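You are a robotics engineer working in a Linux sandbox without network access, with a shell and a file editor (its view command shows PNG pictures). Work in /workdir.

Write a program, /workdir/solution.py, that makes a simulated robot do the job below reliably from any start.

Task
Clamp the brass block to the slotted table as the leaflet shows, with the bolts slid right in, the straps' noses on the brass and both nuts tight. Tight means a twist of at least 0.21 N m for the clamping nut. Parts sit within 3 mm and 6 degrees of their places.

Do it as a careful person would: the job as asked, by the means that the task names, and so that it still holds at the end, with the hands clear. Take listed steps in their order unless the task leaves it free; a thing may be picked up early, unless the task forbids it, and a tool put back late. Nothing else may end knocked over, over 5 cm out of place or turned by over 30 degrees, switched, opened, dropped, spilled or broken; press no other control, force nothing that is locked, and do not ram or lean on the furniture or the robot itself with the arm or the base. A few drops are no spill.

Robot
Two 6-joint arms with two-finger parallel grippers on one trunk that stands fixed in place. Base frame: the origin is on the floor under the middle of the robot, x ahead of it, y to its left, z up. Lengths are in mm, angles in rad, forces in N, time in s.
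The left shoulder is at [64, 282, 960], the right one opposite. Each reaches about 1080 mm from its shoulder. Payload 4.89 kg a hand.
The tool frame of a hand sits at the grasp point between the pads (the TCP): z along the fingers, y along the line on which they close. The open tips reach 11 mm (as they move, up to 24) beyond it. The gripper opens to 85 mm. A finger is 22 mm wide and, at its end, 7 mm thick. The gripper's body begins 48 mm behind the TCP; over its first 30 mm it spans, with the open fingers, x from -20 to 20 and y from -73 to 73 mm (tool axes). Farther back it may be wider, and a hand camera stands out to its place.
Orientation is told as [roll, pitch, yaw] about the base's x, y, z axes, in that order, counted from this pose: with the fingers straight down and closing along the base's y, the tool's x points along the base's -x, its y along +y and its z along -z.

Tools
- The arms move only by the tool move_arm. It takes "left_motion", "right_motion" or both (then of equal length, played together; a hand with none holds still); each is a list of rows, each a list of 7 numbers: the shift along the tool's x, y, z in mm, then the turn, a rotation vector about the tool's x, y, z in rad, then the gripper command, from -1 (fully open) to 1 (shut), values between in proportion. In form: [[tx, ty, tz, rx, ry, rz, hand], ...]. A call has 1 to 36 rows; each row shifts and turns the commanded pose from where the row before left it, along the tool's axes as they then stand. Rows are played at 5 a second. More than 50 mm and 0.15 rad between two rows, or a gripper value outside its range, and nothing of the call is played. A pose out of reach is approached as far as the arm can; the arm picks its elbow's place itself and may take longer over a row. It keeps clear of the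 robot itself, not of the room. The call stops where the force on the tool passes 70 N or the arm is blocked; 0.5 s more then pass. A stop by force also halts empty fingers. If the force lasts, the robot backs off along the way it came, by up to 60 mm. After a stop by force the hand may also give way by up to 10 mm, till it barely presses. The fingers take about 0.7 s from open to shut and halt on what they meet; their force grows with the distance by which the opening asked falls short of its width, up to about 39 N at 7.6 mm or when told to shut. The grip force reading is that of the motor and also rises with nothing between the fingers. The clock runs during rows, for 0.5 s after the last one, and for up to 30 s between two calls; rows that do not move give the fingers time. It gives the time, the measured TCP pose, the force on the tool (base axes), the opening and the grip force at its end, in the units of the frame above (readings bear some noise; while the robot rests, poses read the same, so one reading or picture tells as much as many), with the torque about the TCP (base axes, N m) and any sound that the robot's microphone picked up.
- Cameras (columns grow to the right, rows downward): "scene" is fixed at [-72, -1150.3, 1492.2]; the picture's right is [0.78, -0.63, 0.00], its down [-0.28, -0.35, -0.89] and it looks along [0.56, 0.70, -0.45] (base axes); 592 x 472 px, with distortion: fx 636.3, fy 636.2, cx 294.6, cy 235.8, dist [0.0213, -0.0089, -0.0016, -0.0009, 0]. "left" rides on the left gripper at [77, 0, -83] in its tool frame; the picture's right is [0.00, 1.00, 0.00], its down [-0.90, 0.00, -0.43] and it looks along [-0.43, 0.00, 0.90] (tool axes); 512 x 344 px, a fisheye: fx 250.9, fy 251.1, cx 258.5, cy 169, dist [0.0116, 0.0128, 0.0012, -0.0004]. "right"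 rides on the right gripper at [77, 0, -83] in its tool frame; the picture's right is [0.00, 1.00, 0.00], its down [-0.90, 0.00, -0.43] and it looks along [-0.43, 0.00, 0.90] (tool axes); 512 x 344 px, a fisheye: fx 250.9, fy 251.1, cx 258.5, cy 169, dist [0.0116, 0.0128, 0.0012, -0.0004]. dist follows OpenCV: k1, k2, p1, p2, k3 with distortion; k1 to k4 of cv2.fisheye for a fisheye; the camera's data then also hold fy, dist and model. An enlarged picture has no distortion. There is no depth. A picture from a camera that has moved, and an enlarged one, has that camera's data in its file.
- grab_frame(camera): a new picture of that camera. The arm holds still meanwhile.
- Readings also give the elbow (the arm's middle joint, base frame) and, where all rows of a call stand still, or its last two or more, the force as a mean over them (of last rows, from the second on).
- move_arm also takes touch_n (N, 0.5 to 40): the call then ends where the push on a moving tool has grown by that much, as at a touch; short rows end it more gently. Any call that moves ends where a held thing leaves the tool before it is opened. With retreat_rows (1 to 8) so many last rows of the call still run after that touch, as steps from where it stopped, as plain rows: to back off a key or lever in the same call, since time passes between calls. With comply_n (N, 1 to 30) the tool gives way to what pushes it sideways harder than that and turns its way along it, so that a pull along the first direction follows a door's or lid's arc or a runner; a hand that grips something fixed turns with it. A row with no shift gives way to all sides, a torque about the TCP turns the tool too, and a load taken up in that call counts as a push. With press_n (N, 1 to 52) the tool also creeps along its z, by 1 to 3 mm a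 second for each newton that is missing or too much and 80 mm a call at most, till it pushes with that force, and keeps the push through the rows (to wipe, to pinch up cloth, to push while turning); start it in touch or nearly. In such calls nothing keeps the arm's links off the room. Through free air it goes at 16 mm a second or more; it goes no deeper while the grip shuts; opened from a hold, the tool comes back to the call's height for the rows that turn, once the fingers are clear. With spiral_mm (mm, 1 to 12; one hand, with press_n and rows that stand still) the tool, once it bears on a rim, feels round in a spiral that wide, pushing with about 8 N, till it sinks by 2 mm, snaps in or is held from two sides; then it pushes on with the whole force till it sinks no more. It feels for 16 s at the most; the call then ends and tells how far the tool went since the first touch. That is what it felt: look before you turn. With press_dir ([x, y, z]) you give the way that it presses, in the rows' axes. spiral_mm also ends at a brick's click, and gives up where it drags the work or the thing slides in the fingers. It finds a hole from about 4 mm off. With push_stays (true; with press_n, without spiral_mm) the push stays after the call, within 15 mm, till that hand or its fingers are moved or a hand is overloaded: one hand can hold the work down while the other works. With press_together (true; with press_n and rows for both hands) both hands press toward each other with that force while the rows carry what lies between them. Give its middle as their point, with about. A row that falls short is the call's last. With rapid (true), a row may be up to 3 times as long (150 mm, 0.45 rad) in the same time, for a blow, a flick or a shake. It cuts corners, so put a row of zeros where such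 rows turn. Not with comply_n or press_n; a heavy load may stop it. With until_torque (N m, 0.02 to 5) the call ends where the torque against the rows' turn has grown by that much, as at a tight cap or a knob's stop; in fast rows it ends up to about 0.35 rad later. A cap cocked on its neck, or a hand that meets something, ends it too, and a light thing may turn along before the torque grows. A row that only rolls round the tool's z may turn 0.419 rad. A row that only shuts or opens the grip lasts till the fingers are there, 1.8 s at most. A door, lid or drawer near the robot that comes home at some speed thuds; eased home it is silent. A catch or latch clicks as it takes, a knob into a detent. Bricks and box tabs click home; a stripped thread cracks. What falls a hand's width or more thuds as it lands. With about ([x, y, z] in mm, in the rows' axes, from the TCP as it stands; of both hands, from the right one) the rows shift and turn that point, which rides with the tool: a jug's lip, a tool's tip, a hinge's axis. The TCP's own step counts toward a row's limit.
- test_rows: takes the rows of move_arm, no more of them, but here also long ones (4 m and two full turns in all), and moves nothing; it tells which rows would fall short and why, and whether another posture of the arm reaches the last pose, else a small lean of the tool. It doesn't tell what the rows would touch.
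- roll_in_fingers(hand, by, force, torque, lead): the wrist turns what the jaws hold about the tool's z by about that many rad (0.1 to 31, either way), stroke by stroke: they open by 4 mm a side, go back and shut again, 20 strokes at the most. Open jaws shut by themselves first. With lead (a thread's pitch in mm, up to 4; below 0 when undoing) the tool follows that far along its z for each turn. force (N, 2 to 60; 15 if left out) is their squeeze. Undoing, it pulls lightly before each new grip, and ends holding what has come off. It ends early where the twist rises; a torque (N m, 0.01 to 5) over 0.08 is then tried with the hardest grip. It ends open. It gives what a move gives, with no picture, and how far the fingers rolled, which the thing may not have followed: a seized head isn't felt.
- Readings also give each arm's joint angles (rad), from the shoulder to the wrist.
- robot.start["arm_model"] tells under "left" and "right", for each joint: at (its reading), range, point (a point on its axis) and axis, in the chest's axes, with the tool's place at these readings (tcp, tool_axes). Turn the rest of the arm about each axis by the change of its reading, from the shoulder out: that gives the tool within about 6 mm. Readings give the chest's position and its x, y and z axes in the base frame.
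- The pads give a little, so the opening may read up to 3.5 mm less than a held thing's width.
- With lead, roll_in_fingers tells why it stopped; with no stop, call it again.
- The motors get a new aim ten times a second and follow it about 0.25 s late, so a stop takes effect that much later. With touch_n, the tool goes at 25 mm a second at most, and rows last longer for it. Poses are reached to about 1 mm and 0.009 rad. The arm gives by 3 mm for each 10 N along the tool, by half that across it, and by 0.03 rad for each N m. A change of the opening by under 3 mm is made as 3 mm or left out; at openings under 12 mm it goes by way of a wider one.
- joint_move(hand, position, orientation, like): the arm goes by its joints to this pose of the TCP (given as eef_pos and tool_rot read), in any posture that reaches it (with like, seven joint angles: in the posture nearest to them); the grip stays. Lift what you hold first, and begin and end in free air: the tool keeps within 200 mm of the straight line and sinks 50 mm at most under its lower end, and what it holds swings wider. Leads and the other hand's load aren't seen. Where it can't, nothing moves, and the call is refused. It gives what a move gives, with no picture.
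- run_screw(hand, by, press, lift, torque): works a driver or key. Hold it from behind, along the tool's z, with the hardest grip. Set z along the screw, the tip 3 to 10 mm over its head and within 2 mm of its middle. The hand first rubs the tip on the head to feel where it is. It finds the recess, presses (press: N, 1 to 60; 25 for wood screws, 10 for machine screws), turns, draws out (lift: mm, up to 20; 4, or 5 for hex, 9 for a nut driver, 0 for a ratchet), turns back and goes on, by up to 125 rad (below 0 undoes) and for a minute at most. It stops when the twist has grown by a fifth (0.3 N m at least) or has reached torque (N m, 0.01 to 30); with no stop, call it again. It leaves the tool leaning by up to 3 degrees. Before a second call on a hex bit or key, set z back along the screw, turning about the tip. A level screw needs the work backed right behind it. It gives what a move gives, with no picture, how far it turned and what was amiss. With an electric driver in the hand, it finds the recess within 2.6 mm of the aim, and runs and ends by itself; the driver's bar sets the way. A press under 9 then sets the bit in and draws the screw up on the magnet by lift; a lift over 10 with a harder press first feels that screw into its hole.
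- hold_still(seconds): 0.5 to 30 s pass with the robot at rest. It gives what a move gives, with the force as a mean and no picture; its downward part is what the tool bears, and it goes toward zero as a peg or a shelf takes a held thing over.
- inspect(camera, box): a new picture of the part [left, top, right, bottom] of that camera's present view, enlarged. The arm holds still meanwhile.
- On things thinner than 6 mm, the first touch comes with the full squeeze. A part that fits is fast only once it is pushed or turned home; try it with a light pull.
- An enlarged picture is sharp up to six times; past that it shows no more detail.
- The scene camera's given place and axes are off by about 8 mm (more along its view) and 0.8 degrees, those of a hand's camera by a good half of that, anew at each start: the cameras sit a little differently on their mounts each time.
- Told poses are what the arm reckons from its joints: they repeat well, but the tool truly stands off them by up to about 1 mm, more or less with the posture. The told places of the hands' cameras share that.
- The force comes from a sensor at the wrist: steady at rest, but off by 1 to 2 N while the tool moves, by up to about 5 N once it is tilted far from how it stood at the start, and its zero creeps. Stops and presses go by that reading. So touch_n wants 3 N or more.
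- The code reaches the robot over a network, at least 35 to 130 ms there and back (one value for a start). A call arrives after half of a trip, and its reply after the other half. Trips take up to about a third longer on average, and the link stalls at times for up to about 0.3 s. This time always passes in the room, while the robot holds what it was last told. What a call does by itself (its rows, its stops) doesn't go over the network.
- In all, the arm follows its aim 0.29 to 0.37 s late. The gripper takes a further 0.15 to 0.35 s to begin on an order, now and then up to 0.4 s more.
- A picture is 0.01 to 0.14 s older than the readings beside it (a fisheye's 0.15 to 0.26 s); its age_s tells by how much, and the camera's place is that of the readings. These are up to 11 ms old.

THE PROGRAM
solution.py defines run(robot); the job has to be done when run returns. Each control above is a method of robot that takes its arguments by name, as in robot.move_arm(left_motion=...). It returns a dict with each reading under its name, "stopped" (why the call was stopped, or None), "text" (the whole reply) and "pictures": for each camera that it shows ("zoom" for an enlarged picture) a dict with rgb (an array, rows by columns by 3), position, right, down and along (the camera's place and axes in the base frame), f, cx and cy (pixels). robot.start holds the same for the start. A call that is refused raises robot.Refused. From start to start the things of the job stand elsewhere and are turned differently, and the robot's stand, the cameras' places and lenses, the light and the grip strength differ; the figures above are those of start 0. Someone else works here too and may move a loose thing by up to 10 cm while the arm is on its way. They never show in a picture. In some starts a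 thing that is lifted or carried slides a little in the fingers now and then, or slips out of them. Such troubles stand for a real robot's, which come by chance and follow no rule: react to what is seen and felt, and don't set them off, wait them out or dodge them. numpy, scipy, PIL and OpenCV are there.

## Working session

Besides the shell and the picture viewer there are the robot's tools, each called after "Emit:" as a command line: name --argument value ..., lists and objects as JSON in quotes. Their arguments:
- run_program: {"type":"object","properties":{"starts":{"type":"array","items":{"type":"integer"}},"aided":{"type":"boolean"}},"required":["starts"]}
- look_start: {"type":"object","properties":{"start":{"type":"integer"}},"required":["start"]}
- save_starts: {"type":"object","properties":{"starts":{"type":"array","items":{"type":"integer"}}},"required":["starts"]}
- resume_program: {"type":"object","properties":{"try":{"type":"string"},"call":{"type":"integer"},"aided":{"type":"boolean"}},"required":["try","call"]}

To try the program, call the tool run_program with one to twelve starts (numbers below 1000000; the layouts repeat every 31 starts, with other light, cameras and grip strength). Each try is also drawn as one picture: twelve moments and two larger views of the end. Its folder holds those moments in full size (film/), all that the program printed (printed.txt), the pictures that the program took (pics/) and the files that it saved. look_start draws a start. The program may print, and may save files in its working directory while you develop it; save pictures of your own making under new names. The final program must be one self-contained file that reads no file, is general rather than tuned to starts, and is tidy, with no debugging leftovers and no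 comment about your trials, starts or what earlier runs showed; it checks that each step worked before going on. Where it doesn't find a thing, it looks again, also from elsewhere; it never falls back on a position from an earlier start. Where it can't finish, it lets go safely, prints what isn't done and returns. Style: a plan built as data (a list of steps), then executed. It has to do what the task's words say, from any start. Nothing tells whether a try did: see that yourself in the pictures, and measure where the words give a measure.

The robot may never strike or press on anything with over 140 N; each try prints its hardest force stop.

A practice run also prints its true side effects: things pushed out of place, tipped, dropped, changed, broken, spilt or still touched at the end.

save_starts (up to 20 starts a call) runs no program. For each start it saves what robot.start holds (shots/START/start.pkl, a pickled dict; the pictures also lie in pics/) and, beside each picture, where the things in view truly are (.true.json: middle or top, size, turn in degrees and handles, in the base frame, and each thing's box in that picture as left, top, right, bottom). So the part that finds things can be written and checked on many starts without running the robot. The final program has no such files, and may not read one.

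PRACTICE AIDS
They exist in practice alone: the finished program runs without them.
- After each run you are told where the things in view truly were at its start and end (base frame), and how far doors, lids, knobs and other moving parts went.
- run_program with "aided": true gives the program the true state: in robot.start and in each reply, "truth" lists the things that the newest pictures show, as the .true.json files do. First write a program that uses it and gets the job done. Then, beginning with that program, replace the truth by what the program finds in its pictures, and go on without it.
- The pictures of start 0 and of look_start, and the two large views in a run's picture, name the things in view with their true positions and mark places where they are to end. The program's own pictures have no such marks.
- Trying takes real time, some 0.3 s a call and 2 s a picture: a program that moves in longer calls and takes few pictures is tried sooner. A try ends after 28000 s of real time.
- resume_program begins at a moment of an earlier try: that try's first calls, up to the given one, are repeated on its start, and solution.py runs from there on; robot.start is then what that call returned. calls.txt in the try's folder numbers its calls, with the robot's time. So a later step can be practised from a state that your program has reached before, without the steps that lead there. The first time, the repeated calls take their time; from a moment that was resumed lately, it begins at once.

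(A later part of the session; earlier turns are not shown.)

```bash
cd /workdir && cat src/40_scene.py src/50_planning.py
```

```text
# ------------------------------------------------------------------ what stands where

CLUTTER_HEIGHT, STRAY, SURE = 12.0, 170.0, 0.45
# (distance, tilt, turn from the arm's own bearing) of the camera
CALIBRATING = ((300, 0.5, -1.4), (290, 0.8, -0.3), (280, 0.12, 0), (200, 0.5, 0.4), (300, 0.5, 1.4))
STUDYING = ((185, 0.52, -0.8), (185, 0.52, 0.8), (200, 0.15, 0), (200, 0.85, 0))
OVERSEEING = ((240, 0.4, -1.2), (240, 0.4, 0), (240, 0.4, 1.2))
SEARCHING = (((340, 0.5, -0.4), (340, 0.5, 0.4)), ((280, 0.2, 0), (280, 0.6, -1.2), (280, 0.6, 1.2)))


class Part:
    """A part of the job. T is None while its pose isn't known, last is where it was last known to be,
    and seat names the step that it serves."""

    def __init__(self, kind):
        self.kind, self.T, self.last, self.seat = kind, None, None, None

    @property
    def middle(self):
        return apply(self.T, self.kind.shape.middle)


class Scene:
    """What stands where on the bench, as the hand cameras tell it."""

    def __init__(self, robot):
        self.arms = Arm(robot, "right"), Arm(robot, "left")
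        self.table = self.board = self.leaflet = None
        self.bench = min(arm.tool[2, 3] for arm in self.arms) - 250
        self.parts = [Part(kind) for kind in KINDS for _ in range(kind.count)]
        self.clutter = np.zeros(AREA_SIZE, np.float32)
        self.bare = np.zeros(GRID.shape[:2], bool)
        self.refuted = {kind.name: [] for kind in KINDS}
        self.sidestep = 0.0

    def screens(self, *but):
        """The bodies that can hide something."""
        bodies = [(TABLE, self.table), (LEAFLET, self.leaflet)]
        bodies += [(part.kind.shape, part.T) for part in self.parts if part not in but]
        return [(shape, T) for shape, T in bodies if T is not None]

    def terrain(self, *but, least=0.0, clutter=True):
        board = [] if self.board is None else [(BOARD, self.board)]
        return Terrain(self.bench, self.screens(*but) + board, np.maximum(self.clutter * clutter, least))

    def move_table(self, T):
        """Takes T as the table's pose, with all that is seated on it."""
        for part in self.parts:
            if part.seat:
                part.T = T @ inv(self.table) @ part.T
        self.table = T

    def travel(self, arm, end, held=None, load=None):
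        """Takes the hand to end, over all that stands there or might have been put there."""
        for other in self.arms:
            if other is not arm and other.distance(other.home) > 5:
                self.park(other)
        loose = [part for part in self.parts if part is not held and part.seat is None]
        tallest = max([BOLT_LENGTH if part.kind is BOLT else 30.0 for part in loose], default=0.0)
        path = arm.route(self.terrain(held, least=BOARD_HEIGHT + tallest), end, load)
        stopped = arm.follow(path, still=2)
        if stopped:
            raise Trouble(f"the {arm.side} arm was stopped on its way ({stopped})")

    def park(self, arm):
        arm.follow(arm.route(self.terrain(least=80.0), arm.home))

    def arm_for(self, point):
        """The right arm, which works at the table, unless the point is much nearer to the left one."""
        right, left = (np.linalg.norm((point - arm.base)[:2]) for arm in self.arms)
        return self.arms[int(right > 930 and left < right)]

    def look(self, arm, point, radius, stances):
        """Pictures of the point, from as near to each stance as the arm can get."""
        terrain, views = self.terrain(), []
        arm.opening = OPEN
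        for stance in stances:
            changes = box((-20, 0, 30, 70, 130), (-0.2, 0, 0.15, 0.3, 0.5), np.arange(-6, 7) * 0.25)
            changes = changes[np.argsort(np.linalg.norm(changes / (110, 0.45, 1), axis=1))]
            tools = np.array([arm.viewpoint(point, distance, tilt, turn + self.sidestep + heading(point - arm.base))
                              for distance, tilt, turn in stance + changes])
            clear = np.minimum(arm.body_room(terrain, tools, OPEN),
                               terrain.room(tools, finger_points(OPEN, OPEN), terrain.far) - 12) > 0
            for tool in tools[clear & arm.reaches(tools, 20)]:
                eye = (tool @ arm.mount)[:3, 3]
                around = apply(inv(self.leaflet), point + circle(20, 0, sides=6))
                if not LEAFLET.hides(around, apply(inv(self.leaflet), eye), 2.0).any():
                    self.travel(arm, tool)
                    views.append(arm.picture(point, radius))
                    break
        return views

    def sweep(self, arm, ahead, sides):
        """Pictures from high up, where the hand is clear of all on the bench."""
        views = []
        for side in sides:
            tool = pose(spin(-0.12 * Y) @ arm.home[:3, :3], (ahead, side, arm.home[2, 3] + 30))
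            for other in self.arms:
                if other is not arm:
                    other.follow(other.between(other.aim, other.home))
            arm.follow(arm.between(arm.aim, tool), still=2)
            views.append(arm.picture(apply(tool @ arm.mount, (0, -50, 400)), 240))
        return views

    def search(self, name, arm, sides, finder):
        """Sweeps, from further places too, till the finder is sure; gives the pose and the views."""
        views = []
        for ahead, aside in ((700, 0), (620, -80), (740, 80)):
            views += self.sweep(arm, ahead, np.add(sides, aside))
            fit = finder(views)
            if fit and fit.score > SURE:
                return fit.T, views
        raise Trouble(f"the {name} is not to be seen")

    def settle_camera(self, arm, shape, T, radius, earlier):
        """Finds how the camera truly sits on the hand, from all round a known body; gives that body's pose."""
        views = self.look(arm, T[:3, 3], radius, CALIBRATING)
        correction, fit = calibrate(shape, T, views + earlier, [(LEAFLET, self.leaflet)])
        if fit.score < SURE:
            raise Trouble(f"the {arm.side} camera's pictures do not agree")
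        arm.mount = arm.mount @ correction
        return aligned(fit.T, Z, Z), views + earlier

    def survey(self):
        """Finds the table, the leaflet, the board and the parts."""
        right, left = self.arms
        self.table, views = self.search("slotted table", right, (-60, -220, -380), find_table)
        self.bench = self.table[2, 3] - TABLE_HEIGHT
        self.leaflet, more = self.search("leaflet", right, (self.table[1, 3] - 200,),
                                         lambda more: find_leaflet(views + more, self.bench, self.table))
        self.table, near = self.settle_camera(right, TABLE, self.table, 170, views + more)
        self.bench = self.table[2, 3] - TABLE_HEIGHT
        self.leaflet = (find_leaflet(views + more, self.bench, self.table) or Fit(self.leaflet, 0, 0, 0)).T
        self.park(right)
        self.board, views = self.search("board", left, (300, 160, 20), lambda views: find_board(views, self.bench))
        self.board, far = self.settle_camera(left, BOARD, self.board, 230, views)
        self.board[2, 3] = self.bench + BOARD_HEIGHT
        near += self.look(right, apply(self.board, (0, 0, 0)) * 0.6 + self.table[:3, 3] * 0.4, 230, [(380, 0.55, 0)])
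        for arm, views in ((right, near), (left, far)):
            arm.gains = wood_gains(views, self.board)
            views[:] = [view.painted(view.rgb * arm.gains) for view in views]
        self.find_parts(near + far)
        self.map_bench(near + far)

    def find_parts(self, views, area=None):
        """Looks in the views for the parts whose pose isn't known: by colour, or by edges all over the area."""
        terrain = self.terrain(*[part for part in self.parts if part.seat is None], clutter=False)
        for kind in KINDS:
            missing = self.lost(kind)
            if not missing:
                continue
            screens = self.screens()
            if area is None:
                places = [spot for spot in spots(kind, views, self.bench, screens[1:]) if self.astray(spot) < STRAY]
                places.sort(key=lambda spot: self.astray(spot) > 70)
            else:
                places = comb(kind, views, area + np.outer(10 - terrain.above(area, terrain.top), Z), terrain, screens)
            fits = []
            for spot in places[:14]:
                fit = recognise(kind, views, spot, terrain, screens)
                if fit:
                    share = colour_share(kind, fit.T, facing(views, spot, screens), screens)
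                    fits.append(fit._replace(score=fit.score * ramp(share, 0.2, 0.55)))
            for fit in sorted(fits, key=lambda fit: self.astray(fit.T[:3, 3]) / 700 - fit.score):
                middle = apply(fit.T, kind.shape.middle)
                taken = [part for part in self.parts if part.T is not None
                         and part.kind.shape.outside(apply(inv(part.T), middle)) < 3]
                refuted = [place for place in self.refuted[kind.name] if np.linalg.norm(place - middle) < 12]
                if missing and fit.score > 0.4 and not taken and len(refuted) < 2:
                    missing.pop().T = fit.T

    def astray(self, point):
        """How far the point is from the board and the table."""
        point = np.r_[point[:2], self.bench + 5]
        return max(0, min(BOARD.outside(apply(inv(self.board), point)), TABLE.outside(apply(inv(self.table), point))))

    def map_bench(self, views):
        """Notes where the bench is bare, and where other things lie on it."""
        mat, seen = overhead(views, coloured(views, "mat"), self.bench + 2, self.screens() + [(BOARD, self.board)])
        other = cv2.morphologyEx((seen & (mat < 0.35)).astype(np.uint8), cv2.MORPH_OPEN, np.ones((3, 3)))
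        on_board = BOARD.solids[0].outside(apply(inv(self.board), np.dstack([GRID, mat * 0 + self.bench + 4]))) < 3
        self.clutter = CLUTTER_HEIGHT * np.kron(other & ~on_board, np.ones((2, 2), np.float32))
        self.bare = on_board | (seen & (other == 0))

    def free_places(self, terrain, kind):
        """Bare, flat places within the reach of both arms where a part of this kind has room."""
        top, square = terrain.top[::2, ::2], np.ones((3, 3))
        flat = (cv2.dilate(top, square) - cv2.erode(top, square) < 0.5) & (top < self.bench + BOARD_HEIGHT + 0.5)
        room = CELL * cv2.distanceTransform((flat & self.bare).astype(np.uint8), cv2.DIST_L2, 5)
        far = np.max([np.linalg.norm(GRID - arm.base[:2], axis=2) for arm in self.arms], axis=0)
        merit = np.minimum(room, kind.shape.radius + 30) - 0.2 * np.maximum(far, 800)
        merit[room < kind.shape.solids[0].radius + 5] = -np.inf
        for _ in range(3):
            cell = np.unravel_index(merit.argmax(), merit.shape)
            if np.isfinite(merit[cell]):
                yield np.r_[GRID[cell], top[cell]]
            merit[np.linalg.norm(GRID - GRID[cell], axis=2) < 45] = -np.inf

    def avoid(self, place):
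        self.bare &= np.linalg.norm(GRID - place[:2], axis=2) > 30

    def lost(self, kind):
        return [part for part in self.parts if part.kind is kind and part.T is None]

    def find_again(self, kind):
        """Searches ever more widely, till all parts of this kind are found; says whether they were."""
        for views, area in self.searches([part.last for part in self.lost(kind) if part.last is not None]):
            self.find_parts(views)
            if area is not None:
                self.find_parts(views, area)
            if not self.lost(kind):
                return True
        self.sidestep = 0.6 - self.sidestep
        return False

    def searches(self, places):
        """Gives the views of one search after the other, each with the area to comb in them."""
        for place in places:
            point = np.r_[place[:2], self.bench + 20]
            yield self.look(self.arm_for(point), point, 135, OVERSEEING), point + lattice(70, 70)
        yield self.look_around(SEARCHING[0]), None
        yield self.look_along(self.table, (-65, 65)), apply(self.table, lattice(140, 60))
        yield self.look_along(self.board, (-115, 0, 115)), apply(self.board, lattice(180, 100))
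        yield self.look_around(SEARCHING[1]), None

    def look_along(self, T, offsets):
        points = [apply(T, (x, 0, 15)) for x in offsets]
        return [view for point in sorted(points, key=lambda point: -point[1])
                for view in self.look(self.arm_for(point), point, 105 if T is self.table else 135, OVERSEEING)]

    def look_around(self, stances):
        """Views of the whole work place, in which the table and the board are checked and the loose parts forgotten."""
        middles = [apply(self.board, (x, 0, 0)) for x in (-110, 110)] + [self.table[:3, 3]]
        views = [view for middle in sorted(middles, key=lambda point: -point[1])
                 for view in self.look(self.arm_for(middle), middle, 260, stances)]
        self.move_table(self.located(TABLE, self.table, views, self.screens()[1:], find_table))
        self.board = self.located(BOARD, self.board, views, self.screens()[:2],
                                  lambda views: find_board(views, self.bench))
        for part in self.parts:
            if part.seat is None:
                part.T = None
        self.find_parts(views)
        self.map_bench(views)
        return views

    def located(self, shape, T, views, screens, finder):
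        """The pose of the table or the board, which is searched for if it no longer shows at T."""
        if refine(shape, T, views, (2, 1), (T, np.eye(3), (0.3, 0.3, 0.3, 1e-3, 1e-3, 2e-3)), screens).score > SURE:
            return T
        fit = finder(views)
        if not fit or fit.score < SURE:
            return T
        found = shifted(aligned(fit.T, Z, Z), (T[2, 3] - fit.T[2, 3]) * Z)
        return found @ pose(spin(Z * np.pi * (found[:3, 0] @ T[:3, 0] < 0)))

    def resting(self, part, T, views):
        """The pose made exact by what the part lies on: level where it nearly is, and down on the ground."""
        shape, spreads = part.kind.shape, np.array([5, 5, 5, 0.1, 0.1, 0.1])
        for own in np.vstack([np.eye(3), -np.eye(3)]):
            if angle(T[:3, :3] @ own, Z) < 0.045:
                T, spreads[3:5] = aligned(T, own, Z), 1e-4
        terrain = self.terrain(part, clutter=False)
        gap = terrain.above(apply(T, shape.points), cv2.erode(terrain.top, np.ones((3, 3)))).min()
        if abs(gap) < 2.5:
            T, spreads[2] = shifted(T, -gap * Z), 0.02
        return refine(shape, T, views, (1, 0.7), (T, np.eye(3), spreads), self.screens(part)).T

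    def study(self, part):
        """Measures a loose part from near by."""
        kind, spot = part.kind, apply(part.T, part.kind.shape.solids[0].middle)
        arm, views = self.arm_for(spot), []
        terrain, screens = self.terrain(part), self.screens(part)
        for stances in (STUDYING[:2], STUDYING[2:]):
            views += self.look(arm, part.middle, kind.shape.radius + 22, stances)
            fit = recognise(kind, views, spot, terrain, screens, [part.T])
            if fit and fit.score > SURE and (fit.T[2, 2] > 0.97 or len(views) > 2):
                part.T = self.resting(part, refine(kind.shape, fit.T, views, (1, 0.7), screens=screens).T, views)
                part.last = part.middle
                return
        self.refuted[kind.name].append(part.middle)
        part.last = part.middle if part.last is None else part.last
        part.T = None
        raise Trouble(f"the {kind.name} is not where it was")


# ------------------------------------------------------------------ choosing how to take a part

RELEASE_PLAY, STEEPEST = 6.5, 0.96
SLANTS, ASIDES = [*range(-165, 181, 15), -22.5, -7.5, 7.5, 22.5], (0, -5.5, 5.5, -8, 8)
# the tool's poses in the part's frame, the widths gripped, the openings to come with, and what each costs
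Grasps = namedtuple("Grasps", "tools widths openings costs")
Move = namedtuple("Move", "cost arm grasp width opening end final")


def pinched(kind, tool, width):
    """How far the pads reach over what they grip, and the opening that just passes what lies between them."""
    x, y, z = apply(inv(tool), kind.shape.points).T
    over = np.minimum(fingertip(width) - z, 2 * (11.5 - np.abs(x)))
    y, over = y[over > 0], over[over > 0]
    if len(y) < 8 or np.ptp(y) < 0.85 * width:
        return 0.0, OPEN
    return min(over[y > y.max() - 0.3].max(), over[y < y.min() + 0.3].max()), 2 * np.abs(y).max()


@functools.cache
def grasps_of(name):
    kind = next(kind for kind in KINDS if kind.name == name)
    rows = []
    for (axis, width), slant, depth, aside in itertools.product(kind.grips, SLANTS, kind.depths, ASIDES):
        oblique = np.abs(axis).max() < 0.999
        if aside and (not 25 < slant % 90 < 65 or depth < kind.depths[2]) or oblique and abs(slant) > 25:
            continue
        approach = spin(axis * np.radians(slant)) @ (-Z if abs(axis[2]) < 0.5 else X)
        place = kind.grip_point + approach * (depth - fingertip(width)) + aside * np.cross(axis, approach)
        tools = [pose(np.c_[np.cross(y, approach), y, approach], place) for y in (axis, -axis)]
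        bite, _ = pinched(kind, tools[0], width)
        for play in (14, 7):
            opening = min(width + play, OPEN)
            if bite > 2.4 and kind.shape.outside(apply(tools[0], finger_points(width, opening))).min() > 0:
                cost = (0.3 * (kind.depths[0] - depth) + 3 * ramp(bite, 7, 2.4) + 0.05 * abs(aside) + (play < 10)
                        + 0.7 * (width != kind.grips[0][1]))
                rows += [(tool, width, opening, cost) for tool in tools]
    return Grasps(*map(np.array, zip(*rows)))


def loose_grasps(kind, poses):
    """Grasps that are only roughly square to the part, which settles in the jaws as they shut."""
    square, rows = grasps_of(kind.name), []
    twists = (0,) if kind in (BOLT, NUT) else (-0.4, -0.2, 0, 0.2, 0.4)
    for tool, width, opening, cost in zip(*square):
        if -(poses @ tool)[:, 2, 2].min() < np.cos(STEEPEST + 0.3) or opening - width < 10:
            continue
        for cant, twist, aside in itertools.product((-0.3, -0.15, 0, 0.15, 0.3), twists, (-6, 0, 6)):
            tip = fingertip(width) * Z
            askew = tool @ pose(spin(X * cant) @ spin(Z * twist), tip + aside * X) @ pose(p=-tip)
            bite, span = pinched(kind, askew, width)
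            if bite > 0:
                rows.append((askew, width, min(3 * np.ceil((span + 4) / 3), OPEN),
                             cost + 8 * abs(cant) + 4 * abs(twist) + 0.2 * abs(aside)))
    return Grasps(*map(np.array, zip(*rows))) if rows else square


def rated(arm, terrain, tools, widths, openings, wanted=True, backs=(0, 15, CLEAR)):
    """What it costs to bring the hand to each pose along its own axis; infinite where it can't be done."""
    lean = np.arccos(np.clip(-tools[:, 2, 2], -1, 1))
    costs = np.full(len(tools), np.inf)
    for width, opening in set(zip(widths, openings)):
        index = np.flatnonzero((widths == width) & (openings == opening) & (lean < STEEPEST) & wanted)
        fingers = finger_points(width, opening)
        for back in backs:
            index = index[arm.reaches(backed(tools[index], back), 7.0 if back < CLEAR else 1.0)]
            index = index[terrain.room(backed(tools[index], back), fingers, terrain.near) > 0.8]
            index = index[arm.body_room(terrain, backed(tools[index], back), opening) > 0]
        posture = arm.posture(tools[index])
        cramped = 1.5 * (terrain.room(tools[index], fingers, terrain.middling) < 0)
        costs[index] = (2 * lean[index] ** 2 + 0.06 * posture.roll ** 2 + ramp(posture.slack, 50, 10) + cramped
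                        + ramp(arm.body_room(terrain, tools[index], opening), 12, 0))
    return costs


class Planner:
    """Finds the next move of a part towards its seat: straight there, or to a place where it is taken afresh."""

    def __init__(self, scene, part, step, seat, clutter=True):
        self.scene, self.part, self.kind, self.step, self.seat = scene, part, part.kind, step, seat
        self.terrain = scene.terrain(part, clutter=clutter)

    def at_rest(self, poses, grasps):
        """The costs for each pose of the part, arm and grasp."""
        return np.reshape([rated(arm, self.terrain, T @ grasps.tools, grasps.widths, grasps.openings)
                           for T in poses for arm in self.scene.arms], (len(poses), 2, len(grasps.tools)))

    def at_seat(self, arm, T, grasps):
        """Covers the seat and the way into it."""
        slant = np.arccos(np.clip(-grasps.tools[:, 2, 2], -1, 1))
        costs = np.where(slant <= self.step.slant, 3 * slant + 2 * (arm.side == "left"), np.inf)
        entry = shifted(T, self.scene.table[:3, :3] @ self.step.entry)
        for station, backs in ((T, (0, 15, CLEAR)), (entry, (0,)), (shifted(entry, (self.step.rise + 5) * Z), (0,))):
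            costs += rated(arm, self.terrain, station @ grasps.tools, grasps.widths, grasps.widths + RELEASE_PLAY,
                           np.isfinite(costs), backs) / 2
        return costs

    def set_down_poses(self, ups):
        shape = self.kind.shape
        turns = [spin(Z * yaw) @ aligning(up, Z) for up in ups for yaw in np.radians(np.arange(0, 360, 30))]
        return [pose(R, place - (R @ shape.middle) * (1, 1, 0) - (shape.corners @ R[2]).min() * Z)
                for place in self.scene.free_places(self.terrain, self.kind) for R in turns]

    def stages(self, grasps):
        """Where a move may end, backwards from the seat: the poses, and the costs for each pose, arm and grasp."""
        ends = alike_poses(self.kind, self.seat)
        yield ends, np.array([[self.at_seat(arm, T, grasps) for arm in self.scene.arms] for T in ends])
        ends = self.set_down_poses([Z])
        yield ends, self.at_rest(ends, grasps)
        ends = self.set_down_poses([up for up in self.kind.rests[1:] if up[2] < 0.2])
        yield from itertools.repeat((ends, self.at_rest(ends, grasps)), 3)

    def best(self, grasps, first):
        """The first of the fewest moves to the seat; first holds the cost of each arm's having each grasp."""
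        onward = np.full(first.shape, np.inf)
        for stage, (ends, costs) in enumerate(self.stages(grasps)):
            if not ends:
                break
            costs = costs + grasps.costs + (3 + (costs + onward).min((1, 2), keepdims=True) if stage else 0)
            onward = np.minimum(onward, costs.min(0))
            end, arm, k = np.unravel_index((first + costs).argmin(), costs.shape)
            cost = first[arm, k] + costs[end, arm, k]
            if np.isfinite(cost):
                return Move(cost, self.scene.arms[arm], grasps.tools[k], grasps.widths[k], grasps.openings[k],
                            ends[end], stage == 0)
        return None

    def taken_as(self, move, poses):
        """Of the poses that look alike, takes the part to lie in the one that suits the move."""
        if move:
            tools, count = np.array(poses) @ move.grasp, len(poses)
            costs = rated(move.arm, self.terrain, tools, np.full(count, move.width), np.full(count, move.opening))
            self.part.T = poses[costs.argmin()]
        return move

    def from_rest(self):
        grasps, poses = grasps_of(self.kind.name), alike_poses(self.kind, self.part.T)
        first = self.at_rest(poses, grasps).min(0)
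        return self.taken_as(self.best(grasps, first), poses) if np.isfinite(first).any() else None

    def anyhow(self):
        """A move that only gets the part out of a tight place."""
        poses = alike_poses(self.kind, self.part.T)
        grasps = loose_grasps(self.kind, np.array(poses))
        costs = self.at_rest(poses, grasps).min(0) + grasps.costs
        arm, k = np.unravel_index(costs.argmin(), costs.shape)
        move = Move(costs[arm, k], self.scene.arms[arm], grasps.tools[k], grasps.widths[k], grasps.openings[k],
                    None, False)
        return self.taken_as(move, poses) if np.isfinite(move.cost) else None

    def from_hand(self, arm, grasp, width):
        own = ([grasp], [width], [min(width + RELEASE_PLAY, OPEN)], [0.0])
        grasps = Grasps(*[np.concatenate(pair) for pair in zip(own, grasps_of(self.kind.name))])
        first = np.full((2, len(grasps.tools)), np.inf)
        first[self.scene.arms.index(arm), 0] = 0
        return self.best(grasps, first)
```

```bash
cd /workdir && cat src/60_job.py
```

```text
# ------------------------------------------------------------------ handling the parts

TOUCH, PITCH, THREAD, STRAP_LEAD = 4.0, 1.25, 7.2, 0.02
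SNUG, TIGHT, WELL_TIGHT, HARDEST = 0.12, 0.225, 0.26, 0.33
SEATED, SHIFT_ALLOWED, TURN_ALLOWED = 1.8, 2.5, 0.09
ATTEMPTS, SEARCHES = 14, 2


class Hold:
    """A part in a hand; grip is its pose in the tool frame."""

    def __init__(self, arm, part, grip, width):
        self.arm, self.part, self.grip, self.width = arm, part, grip, width

    @property
    def T(self):
        return self.arm.tool @ self.grip

    @property
    def load(self):
        return apply(self.grip, self.part.kind.shape.points[::3])

    def tool_for(self, T):
        return T @ inv(self.grip)

    def check(self):
        if not self.width - 5 < self.arm.gap < self.width + 3:
            raise Trouble(f"the {self.part.kind.name} is not in the fingers")

    def measure(self, screens):
        """Sees how the part sits in the fingers, also where it has slid in them."""
        self.check()
        kind, tool = self.part.kind, self.arm.tool
        view = self.arm.picture(apply(self.T, kind.shape.middle), kind.shape.radius + 8)
        rolling = 0.15 if kind is BOLT else 0.01
        firm = refine(kind.shape, self.T, [view], (3, 2, 1.2, 0.8, 0.6),
                      (self.T, tool[:3, :3], (1.5, 0.6, 0.15, 0.005, 0.02, rolling)), screens)
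        seeds = [tool @ pose(spin(Y * turn), (x, 0, 20 + z)) @ pose(p=(0, 0, -20)) @ self.grip
                 for x, z, turn in itertools.product((-4, 0, 4), (0, 5), (-0.25, 0, 0.25))]
        slid = max((refine(kind.shape, T, [view], (4, 2.5, 1.5, 0.8, 0.6),
                           (T, tool[:3, :3], (10, 0.6, 10, 0.005, 0.4, rolling)), screens) for T in seeds),
                   key=lambda fit: fit.merit)
        fit = slid if slid.score > firm.score + 0.07 else firm
        if fit.score < 0.35:
            raise Trouble(f"the {kind.name} can't be made out in the fingers")
        self.grip = inv(tool) @ fit.T


class Wrench:
    """A hand that turns a nut stroke by stroke, about the line on which its bolt belongs."""

    def __init__(self, scene, hold, seat):
        self.hold, self.arm = hold, hold.arm
        self.upright, self.line = aligned(self.arm.aim, Z, -Z)[:3, :3], seat[:2, 3]
        self.height, self.lowest = self.arm.aim[2, 3], hold.tool_for(seat)[2, 3]
        self.angle, self.idle = 0.0, 0.0
        angles = np.arange(-30, 31) * 0.1
        tools = np.array([self.station(a, self.lowest) for a in angles])
        room = self.arm.body_room(scene.terrain(hold.part), tools, hold.width + 8)
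        blocked = angles[~self.arm.reaches(tools) | (room < 0)]
        back, forth = max([-3.0, *(blocked[blocked < 0] + 0.1)]), min([3.0, *(blocked[blocked > 0] - 0.1)])
        self.first = max(back, min(forth - 3.0, 0.0))
        self.last = min(forth, self.first + 3.0)
        if self.last - self.first < 0.6:
            raise Trouble("there is no room to turn the clamping nut")

    def station(self, turned, height):
        """The tool's pose on the bolt's line, turned clockwise by that much."""
        return pose(self.upright @ spin(Z * turned), np.r_[self.line, height])

    def swing(self, to, rate, pitch=0.0, still=0, **options):
        start, by = self.arm.aim, to - self.angle
        angles = np.linspace(0, by, int(abs(by) / rate) + 2)
        sinks = np.minimum(pitch * angles / (2 * np.pi), max(self.height - self.lowest, 0))
        path = [start @ pose(spin(Z * a), sink * Z) for a, sink in zip(angles, sinks)]
        stopped = self.arm.play(path + path[-1:] * still, **options)
        turned = rotvec(start[:3, :3].T @ self.arm.aim[:3, :3])[2]
        self.angle, self.height = self.angle + turned, self.height - sinks[np.abs(angles - turned).argmin()]
        return stopped

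    def regrip(self, at):
        arm = self.arm
        arm.set_fingers(self.hold.width + 8)
        self.swing(at, 0.4)
        arm.steer(self.station(at, self.height))
        self.angle, self.idle = at, arm.twist
        arm.set_fingers(SHUT)
        self.hold.check()

    def turn(self, by, pull=0.0, **options):
        """Turns briskly by that much in all, the hand drawn up by pull; says whether it was stopped."""
        start, span = self.first if by > 0 else self.last, self.last - self.first
        while abs(by) > 0.3:
            self.regrip(start)
            if pull:
                self.arm.follow([shifted(self.arm.aim, pull * Z)], still=2)
            stroke = np.clip(by, -span, span)
            by -= stroke
            if self.swing(start + stroke, 0.3, PITCH, **options):
                return True
        return False

    def snug_up(self):
        """Runs the nut down. That drags the bolt's head askew in the slot; backing off brings it round again,
        and a pull holds it there while the nut comes down anew."""
        if not self.turn(60.0, until_torque=SNUG):
            raise Trouble("the clamping nut does not come down")
        self.turn(-2.0, still=2)
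        self.turn(6.0, pull=6.0, until_torque=SNUG + 0.03)

    def borne(self):
        """The highest twist that the nut bears at rest, as the jaws go over one flat of its rim."""
        self.regrip(self.first)
        twists = [0.0]
        while len(twists) < 15 and max(twists) < WELL_TIGHT and self.angle < self.last:
            self.swing(self.angle + 0.045, 0.1, still=2)
            twists.append(self.arm.twist - self.idle)
        return max(twists)

    def tighten(self):
        """Brisk strokes keep the time short in which the nut can drag its strap round."""
        borne = 0.0
        for needed in (WELL_TIGHT, WELL_TIGHT - 0.015, TIGHT, TIGHT):
            if borne < SNUG:
                self.snug_up()
            self.turn(3.0, until_torque=HARDEST)
            borne = self.borne()
            if borne >= needed:
                return
        raise Trouble("the clamping nut does not come tight")


class Job:
    """Carries out the steps of the plan."""

    def __init__(self, robot):
        self.scene, self.hold, self.amiss, self.fruitless = Scene(robot), None, [], Counter()

    def part_of(self, name):
        return next((part for part in self.scene.parts if part.seat == name), None)

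    def bolt_under(self, step):
        return next((part for part in self.scene.parts if part.kind is BOLT and part.seat in step.on), None)

    def seat(self, step, like=None):
        """Where the step's part is to be, turned most like the given pose; one that goes on a bolt follows that."""
        T, bolt = self.scene.table @ step.seat, self.bolt_under(step)
        if bolt:
            T = T @ pose(spin(Z * STRAP_LEAD))
            T[:2, 3] = apply(bolt.T, (0, 0, BOLT_LENGTH))[:2]
        if like is None:
            return T
        return min(alike_poses(step.kind, T), key=lambda other: np.linalg.norm(offset(other, like)[3:]))

    def in_place(self, step, T):
        seat = self.scene.table @ step.seat
        miss = T[:3, 3] - seat[:3, 3]
        turn = angle(T[:3, 2], Z) if step.drive else turn_between(step.kind, T, seat)
        return np.linalg.norm(miss) < SHIFT_ALLOWED and abs(miss[2]) < 1.5 and turn < TURN_ALLOWED

    def caught(self, step, T):
        """Whether a part at T is in the slot or on the thread, where it can't be lifted."""
        miss = T[:3, 3] - self.seat(step)[:3, 3]
        way = self.scene.table[:3, :3] @ step.entry
        share = np.clip(miss @ way / max(way @ way, 1e-6), 0, 1)
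        return bool(step.drive) and angle(T[:3, 2], Z) < 0.2 and np.linalg.norm(miss - share * way) < 3 and share < 0.85

    def carry_out(self, plan):
        """Works at the first step that isn't done, till all are seen to be done."""
        attempts = Counter()
        while True:
            step = next((step for step in plan if not self.part_of(step.name)), None)
            if step is None:
                self.review(plan)
                if all(self.part_of(step.name) for step in plan):
                    return
                continue
            attempts[step.name] += 1
            if attempts[step.name] > ATTEMPTS:
                raise Trouble(f"no attempt to {step.name} has worked")
            try:
                self.advance(step)
            except Trouble as trouble:
                print(f"Trying again to {step.name}: {trouble}.")
                had_part = self.hold is not None
                self.recover(step)
                if had_part:
                    self.review(plan)

    def advance(self, step):
        """Moves a part of the step's kind once: into its seat, or to where it can be taken better."""
        for part in self.candidates(step):
            self.scene.study(part)
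            if step.kind is not NUT and self.in_place(step, part.T):
                part.seat = step.name
                return
            move = self.choose(step, part)
            if move:
                break
        else:
            raise Trouble(f"no {step.kind.name} can be gripped where it lies")
        caught = self.caught(step, part.T)
        self.pick(part, move)
        if not caught and move.end is None:
            self.set_aside()
        elif caught or self.deliver(step, move):
            if step.drive:
                step.drive(self, step, self.seat(step, self.hold.T))
            self.let_go()
            self.examine(step, part, move.arm)

    def candidates(self, step):
        """The loose parts of the step's kind, the nearest to the seat first."""
        scene = self.scene
        if scene.lost(step.kind) and self.fruitless[step.name] < SEARCHES and not scene.find_again(step.kind):
            self.fruitless[step.name] += 1
        loose = [part for part in scene.parts if part.kind is step.kind and part.seat is None and part.T is not None]
        if not loose:
            raise Trouble(f"no {step.kind.name} is to be seen")
        return sorted(loose, key=lambda part: np.linalg.norm(part.middle - self.seat(step)[:3, 3]))

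    def choose(self, step, part):
        """The part's next move; low clutter is left to the touch of the fingers if need be."""
        planners = [Planner(self.scene, part, step, self.seat(step), clutter) for clutter in (True, False)]
        moves = (way(planner) for way in (Planner.from_rest, Planner.anyhow) for planner in planners)
        return next(filter(None, moves), None)

    def pick(self, part, move):
        scene, arm, kind = self.scene, move.arm, part.kind
        arm.opening = move.opening
        hover = arm.nearest(backed(part.T @ move.grasp, HOVER))
        scene.travel(arm, hover)
        view = arm.picture(part.middle, kind.shape.radius + 12)
        fit = refine(kind.shape, part.T, [view], (3, 2, 1.2, 0.8), standing(part.T, hover[:3, :3]), scene.screens(part))
        if fit.score < 0.35 or np.linalg.norm(offset(part.T, fit.T)[:3]) > 3.5:
            raise Trouble(f"the {kind.name} is no longer where it was")
        tool = fit.T @ move.grasp
        arm.steer(arm.nearest(backed(tool, CLEAR + 10 * (kind is BOLT)), 6))
        if arm.follow([backed(tool, 15), tool], step=4, still=2, touch_n=TOUCH + 1):
            if arm.distance(tool) > 3.5:
                arm.withdraw()
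                scene.look_around(SEARCHING[0])
                raise Trouble(f"the fingers met something beside the {kind.name}")
            arm.follow([backed(arm.aim, 2.5)], still=1)
        arm.set_fingers(SHUT)
        grip = inv(move.grasp)
        grip[:3, 3] += (inv(arm.tool) @ tool)[:3, 3] * (1, 0, 1)
        self.hold, part.T = Hold(arm, part, grip, move.width), None
        if move.end is not None or arm.gap < 2.5:
            self.hold.check()

    def deliver(self, step, move):
        """Puts the held part into its fit (True), or sets it down to be taken afresh (False)."""
        scene, hold = self.scene, self.hold
        for feeling in ({}, {"spiral_mm": 2.5}, {"spiral_mm": 4.0}):
            move = self.bring(step, move)
            if not move.final:
                if self.lower(move.end, 4.0, 6.0) > 3.5:
                    scene.avoid(move.end[:3, 3])
                    raise Trouble(f"something is in the way of setting the {step.kind.name} down")
                self.let_go()
                return False
            self.sight(step)
            entry = shifted(self.seat(step, move.end), scene.table[:3, :3] @ step.entry)
            if self.lower(entry, step.rise, 4.0) > SEATED:
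                hold.arm.press(8.0, **feeling)
                hold.check()
            if hold.T[2, 3] - entry[2, 3] < SEATED:
                return True
            hold.arm.follow([shifted(hold.arm.aim, (step.rise + 5) * Z)], step=6)
        raise Trouble(f"the {step.kind.name} does not go in")

    def bring(self, step, move):
        """Takes the held part over its place and sees how it sits in the fingers; plans anew if it has slid."""
        scene, hold = self.scene, self.hold
        for _ in range(3):
            entry = shifted(move.end, scene.table[:3, :3] @ step.entry + step.rise * Z) if move.final else move.end
            scene.travel(hold.arm, hold.arm.nearest(hold.tool_for(shifted(entry, HOVER * Z))), hold.part, hold.load)
            expected = hold.tool_for(move.end)
            hold.measure(scene.screens())
            change = offset(expected, hold.tool_for(move.end))
            if np.linalg.norm(change[:3]) < 2.5 and np.linalg.norm(change[3:]) < 0.06:
                return move
            planned, move = move, Planner(scene, hold.part, step, self.seat(step)).from_hand(
                hold.arm, inv(hold.grip), hold.width)
            if move is None:
                break
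            if np.allclose(move.end, planned.end, atol=0.5):
                return move
        raise Trouble(f"the {step.kind.name} has slid too far in the fingers")

    def sight(self, step):
        """Measures the table, and the bolt if the part goes on one, as the hand now stands."""
        scene, hold = self.scene, self.hold
        held = [(step.kind.shape, hold.T)]
        view = hold.arm.picture(apply(scene.table, step.seat[:3, 3] + step.entry), 105)
        fit = refine(TABLE, scene.table, [view], (3, 2, 1.2, 0.8), standing(scene.table), scene.screens()[1:] + held)
        if fit.score < SURE:
            raise Trouble("the slotted table is not where it was")
        scene.move_table(fit.T)
        bolt = self.bolt_under(step)
        if bolt and view.sees(apply(bolt.T, circle(6, BOLT_LENGTH, sides=6)), held).all():
            view = hold.arm.picture(apply(bolt.T, (0, 0, 48)), 30)
            seeds = [shifted(bolt.T, along * scene.table[:3, 0]) for along in (0, -3, 3)]
            fit = max((refine(BOLT.shape, T, [view], (3, 2, 1.2, 0.8),
                              (T, scene.table[:3, :3], (2, 1, 0.02, 1e-3, 1e-3, 1e-3)), scene.screens(bolt) + held)
                       for T in seeds), key=lambda fit: fit.score)
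            bolt.T = fit.T if fit.score > SURE else bolt.T

    def lower(self, T, rise, past):
        """Lowers the held part towards T till it touches; gives how far over T it then is."""
        hold = self.hold
        hold.arm.steer(hold.tool_for(shifted(T, (rise + 3) * Z)))
        hold.check()
        hold.arm.follow([shifted(hold.arm.aim, -(rise + 3 + past) * Z)], step=2, touch_n=TOUCH)
        hold.check()
        return hold.T[2, 3] - T[2, 3]

    def let_go(self):
        hold, arm = self.hold, self.hold.arm
        hold.part.T, self.hold = hold.T, None
        arm.set_fingers(max(hold.width, arm.gap) + RELEASE_PLAY)
        arm.withdraw()

    def slide_home(self, step, seat):
        """Slides the bolt from the pocket along the slot up to the end."""
        hold, arm = self.hold, self.hold.arm
        way = -unit(self.scene.table[:3, :3] @ step.entry)
        for _ in range(4):
            left = (seat[:3, 3] - hold.T[:3, 3]) @ way
            arm.follow([shifted(arm.aim, (left + 2.5) * way)], step=3, touch_n=TOUCH + 2)
            hold.check()
            if (seat[:3, 3] - hold.T[:3, 3]) @ way < 1.2:
                return
            arm.follow([shifted(arm.aim, -2 * way)], still=1)
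            arm.press(3.0)
        raise Trouble("the slot bolt does not slide in")

    def screw_home(self, step, seat):
        """Runs the nut down the bolt and tightens it."""
        Wrench(self.scene, self.hold, self.scene.table @ step.seat).tighten()

    def examine(self, step, part, arm):
        """Takes the part as seated if it is seen in its place: at a glance, or else from two sides."""
        scene, kind, seat = self.scene, part.kind, self.seat(step, part.T)
        view = arm.picture(part.middle, kind.shape.radius + 12)
        fit = refine(kind.shape, seat, [view], (3, 2, 1.2, 0.8), standing(seat), scene.screens(part))
        if fit.score > 0.55 and self.in_place(step, fit.T):
            part.T = fit.T
        else:
            scene.study(part)
        if not self.in_place(step, part.T):
            raise Trouble(f"the {kind.name} does not sit right")
        part.seat = step.name

    def review(self, plan):
        """Looks over the seated parts; one that has left its seat counts as loose, unless another lies on it."""
        scene, seated = self.scene, [step for step in plan if self.part_of(step.name)]
        if not seated:
            return
        views = scene.look_along(scene.table, (-65, 65))
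        for view in views:
            fit = refine(TABLE, scene.table, [view], (4, 2.5, 1.5, 0.8), standing(scene.table), scene.screens()[1:])
            if fit.score > SURE:
                view.T = scene.table @ inv(fit.T) @ view.T
        self.amiss = []
        for step in seated:
            part = self.part_of(step.name)
            above = [other for other in seated if step.name in other.on]
            if step.kind is BOLT and above:
                continue
            fit = refine(step.kind.shape, part.T, views, (3, 2, 1.2, 0.8), standing(part.T), scene.screens(part))
            if fit.score > 0.4 and self.in_place(step, fit.T):
                part.T = fit.T
            elif above:
                self.amiss.append(step.name)
            else:
                part.seat = None

    def recover(self, step):
        """Frees the hand and draws it back; what it still holds is put down."""
        hold = self.hold
        if hold and hold.arm.gap < 2.5:
            hold.part.last, self.hold = hold.T[:3, 3], None
        elif hold and self.caught(step, hold.T):
            self.let_go()
        elif hold:
            self.set_aside()
        for arm in self.scene.arms:
            if arm.tool[2, 3] < self.scene.bench + 110:
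                arm.withdraw()

    def set_aside(self):
        """Puts the held part down on a free place by touch, however it lies in the fingers."""
        scene, hold, arm = self.scene, self.hold, self.hold.arm
        arm.follow([arm.nearest(shifted(arm.aim, max(scene.bench + 120 - arm.aim[2, 3], 0) * Z))], step=8)
        terrain, tip = scene.terrain(hold.part), fingertip(arm.gap)
        turns = [spin(Z * yaw) @ arm.aim[:3, :3] for yaw in sorted(np.arange(-5, 7) * np.pi / 6, key=abs)]
        tools = np.array([backed(pose(R, place + 10 * Z), tip)
                          for place in scene.free_places(terrain, hold.part.kind) for R in turns]).reshape(-1, 4, 4)
        costs = rated(arm, terrain, tools, np.full(len(tools), arm.gap), np.full(len(tools), arm.gap + RELEASE_PLAY))
        if not np.isfinite(costs).any():
            raise Trouble(f"there is no place to put the {hold.part.kind.name} down")
        tool = tools[np.isfinite(costs).argmax()]
        scene.travel(arm, arm.nearest(shifted(tool, 70 * Z)), hold.part, hold.load)
        arm.follow([shifted(tool, 45 * Z), shifted(tool, -10 * Z)], step=2, touch_n=TOUCH)
        self.let_go()

    def finish(self):
        """Leaves the hands open and clear."""
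        if self.hold:
            self.hold.arm.follow([shifted(self.hold.arm.aim, -150 * Z)], step=3, touch_n=TOUCH)
            self.let_go()
        for arm in self.scene.arms:
            self.scene.park(arm)


# ------------------------------------------------------------------ the plan

# what is done; to which kind of part; its seat in the table's frame; how far it sinks where it is put in;
# the shift from the seat to there; how it is driven along that; how much the hand may slant; and the steps
# whose parts it lies on
Step = namedtuple("Step", "name kind seat rise entry drive slant on", defaults=(0 * X, None, 0.41, ()))
BOLT_ALONG, POCKET_ALONG = 50.1, 110.5
ENDS = (("first", 1), ("second", -1))
BOLT_IN, PLATE_ON, BRASS_IN = "slide the {} bolt in", "set the nest plate on the pins", "lay the brass in the nest"
HEEL_IN, STRAP_ON, NUT_ON = "stand the {} heel block at its marks", "lay the {} strap on", "screw the {} nut tight"


def place(along, up):
    """A seat over the slot, facing the table's middle."""
    return pose(spin(Z * np.pi * (along > 0)), (along, 0, up))


PLAN = (
    [Step(BOLT_IN.format(end), BOLT, place(s * BOLT_ALONG, -SLOT_DEPTH), SLOT_DEPTH,
          entry=s * (POCKET_ALONG - BOLT_ALONG) * X, drive=Job.slide_home) for end, s in ENDS]
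    + [Step(PLATE_ON, PLATE, place(0, 0), 8.0),
       Step(BRASS_IN, BRASS, place(0, NEST_FLOOR + 6.9), 4.0, on=(PLATE_ON,))]
    + [Step(HEEL_IN.format(end), HEEL, place(s * MARK_ALONG, 0), 3.8) for end, s in ENDS]
    + [Step(STRAP_ON.format(end), STRAP, place(s * BOLT_ALONG, PACK_HEIGHT), 22.6,
            on=(BOLT_IN.format(end), HEEL_IN.format(end), BRASS_IN)) for end, s in ENDS]
    + [Step(NUT_ON.format(end), NUT, place(s * BOLT_ALONG, PACK_HEIGHT + STRAP_HEIGHT), 5.5, entry=THREAD * Z,
            drive=Job.screw_home, slant=0.06, on=(BOLT_IN.format(end), STRAP_ON.format(end))) for end, s in ENDS]
)


def run(robot):
    job = Job(robot)
    try:
        job.scene.survey()
        job.carry_out(PLAN)
    except Trouble as trouble:
        print(f"Giving up: {trouble}.")
    try:
        job.finish()
    except Trouble as trouble:
        print(f"The hands are not parked: {trouble}.")
    undone = [step.name for step in PLAN if not job.part_of(step.name) or step.name in job.amiss]
    print("Not done: " + "; ".join(undone) + "." if undone else "The brass block is clamped.")
```

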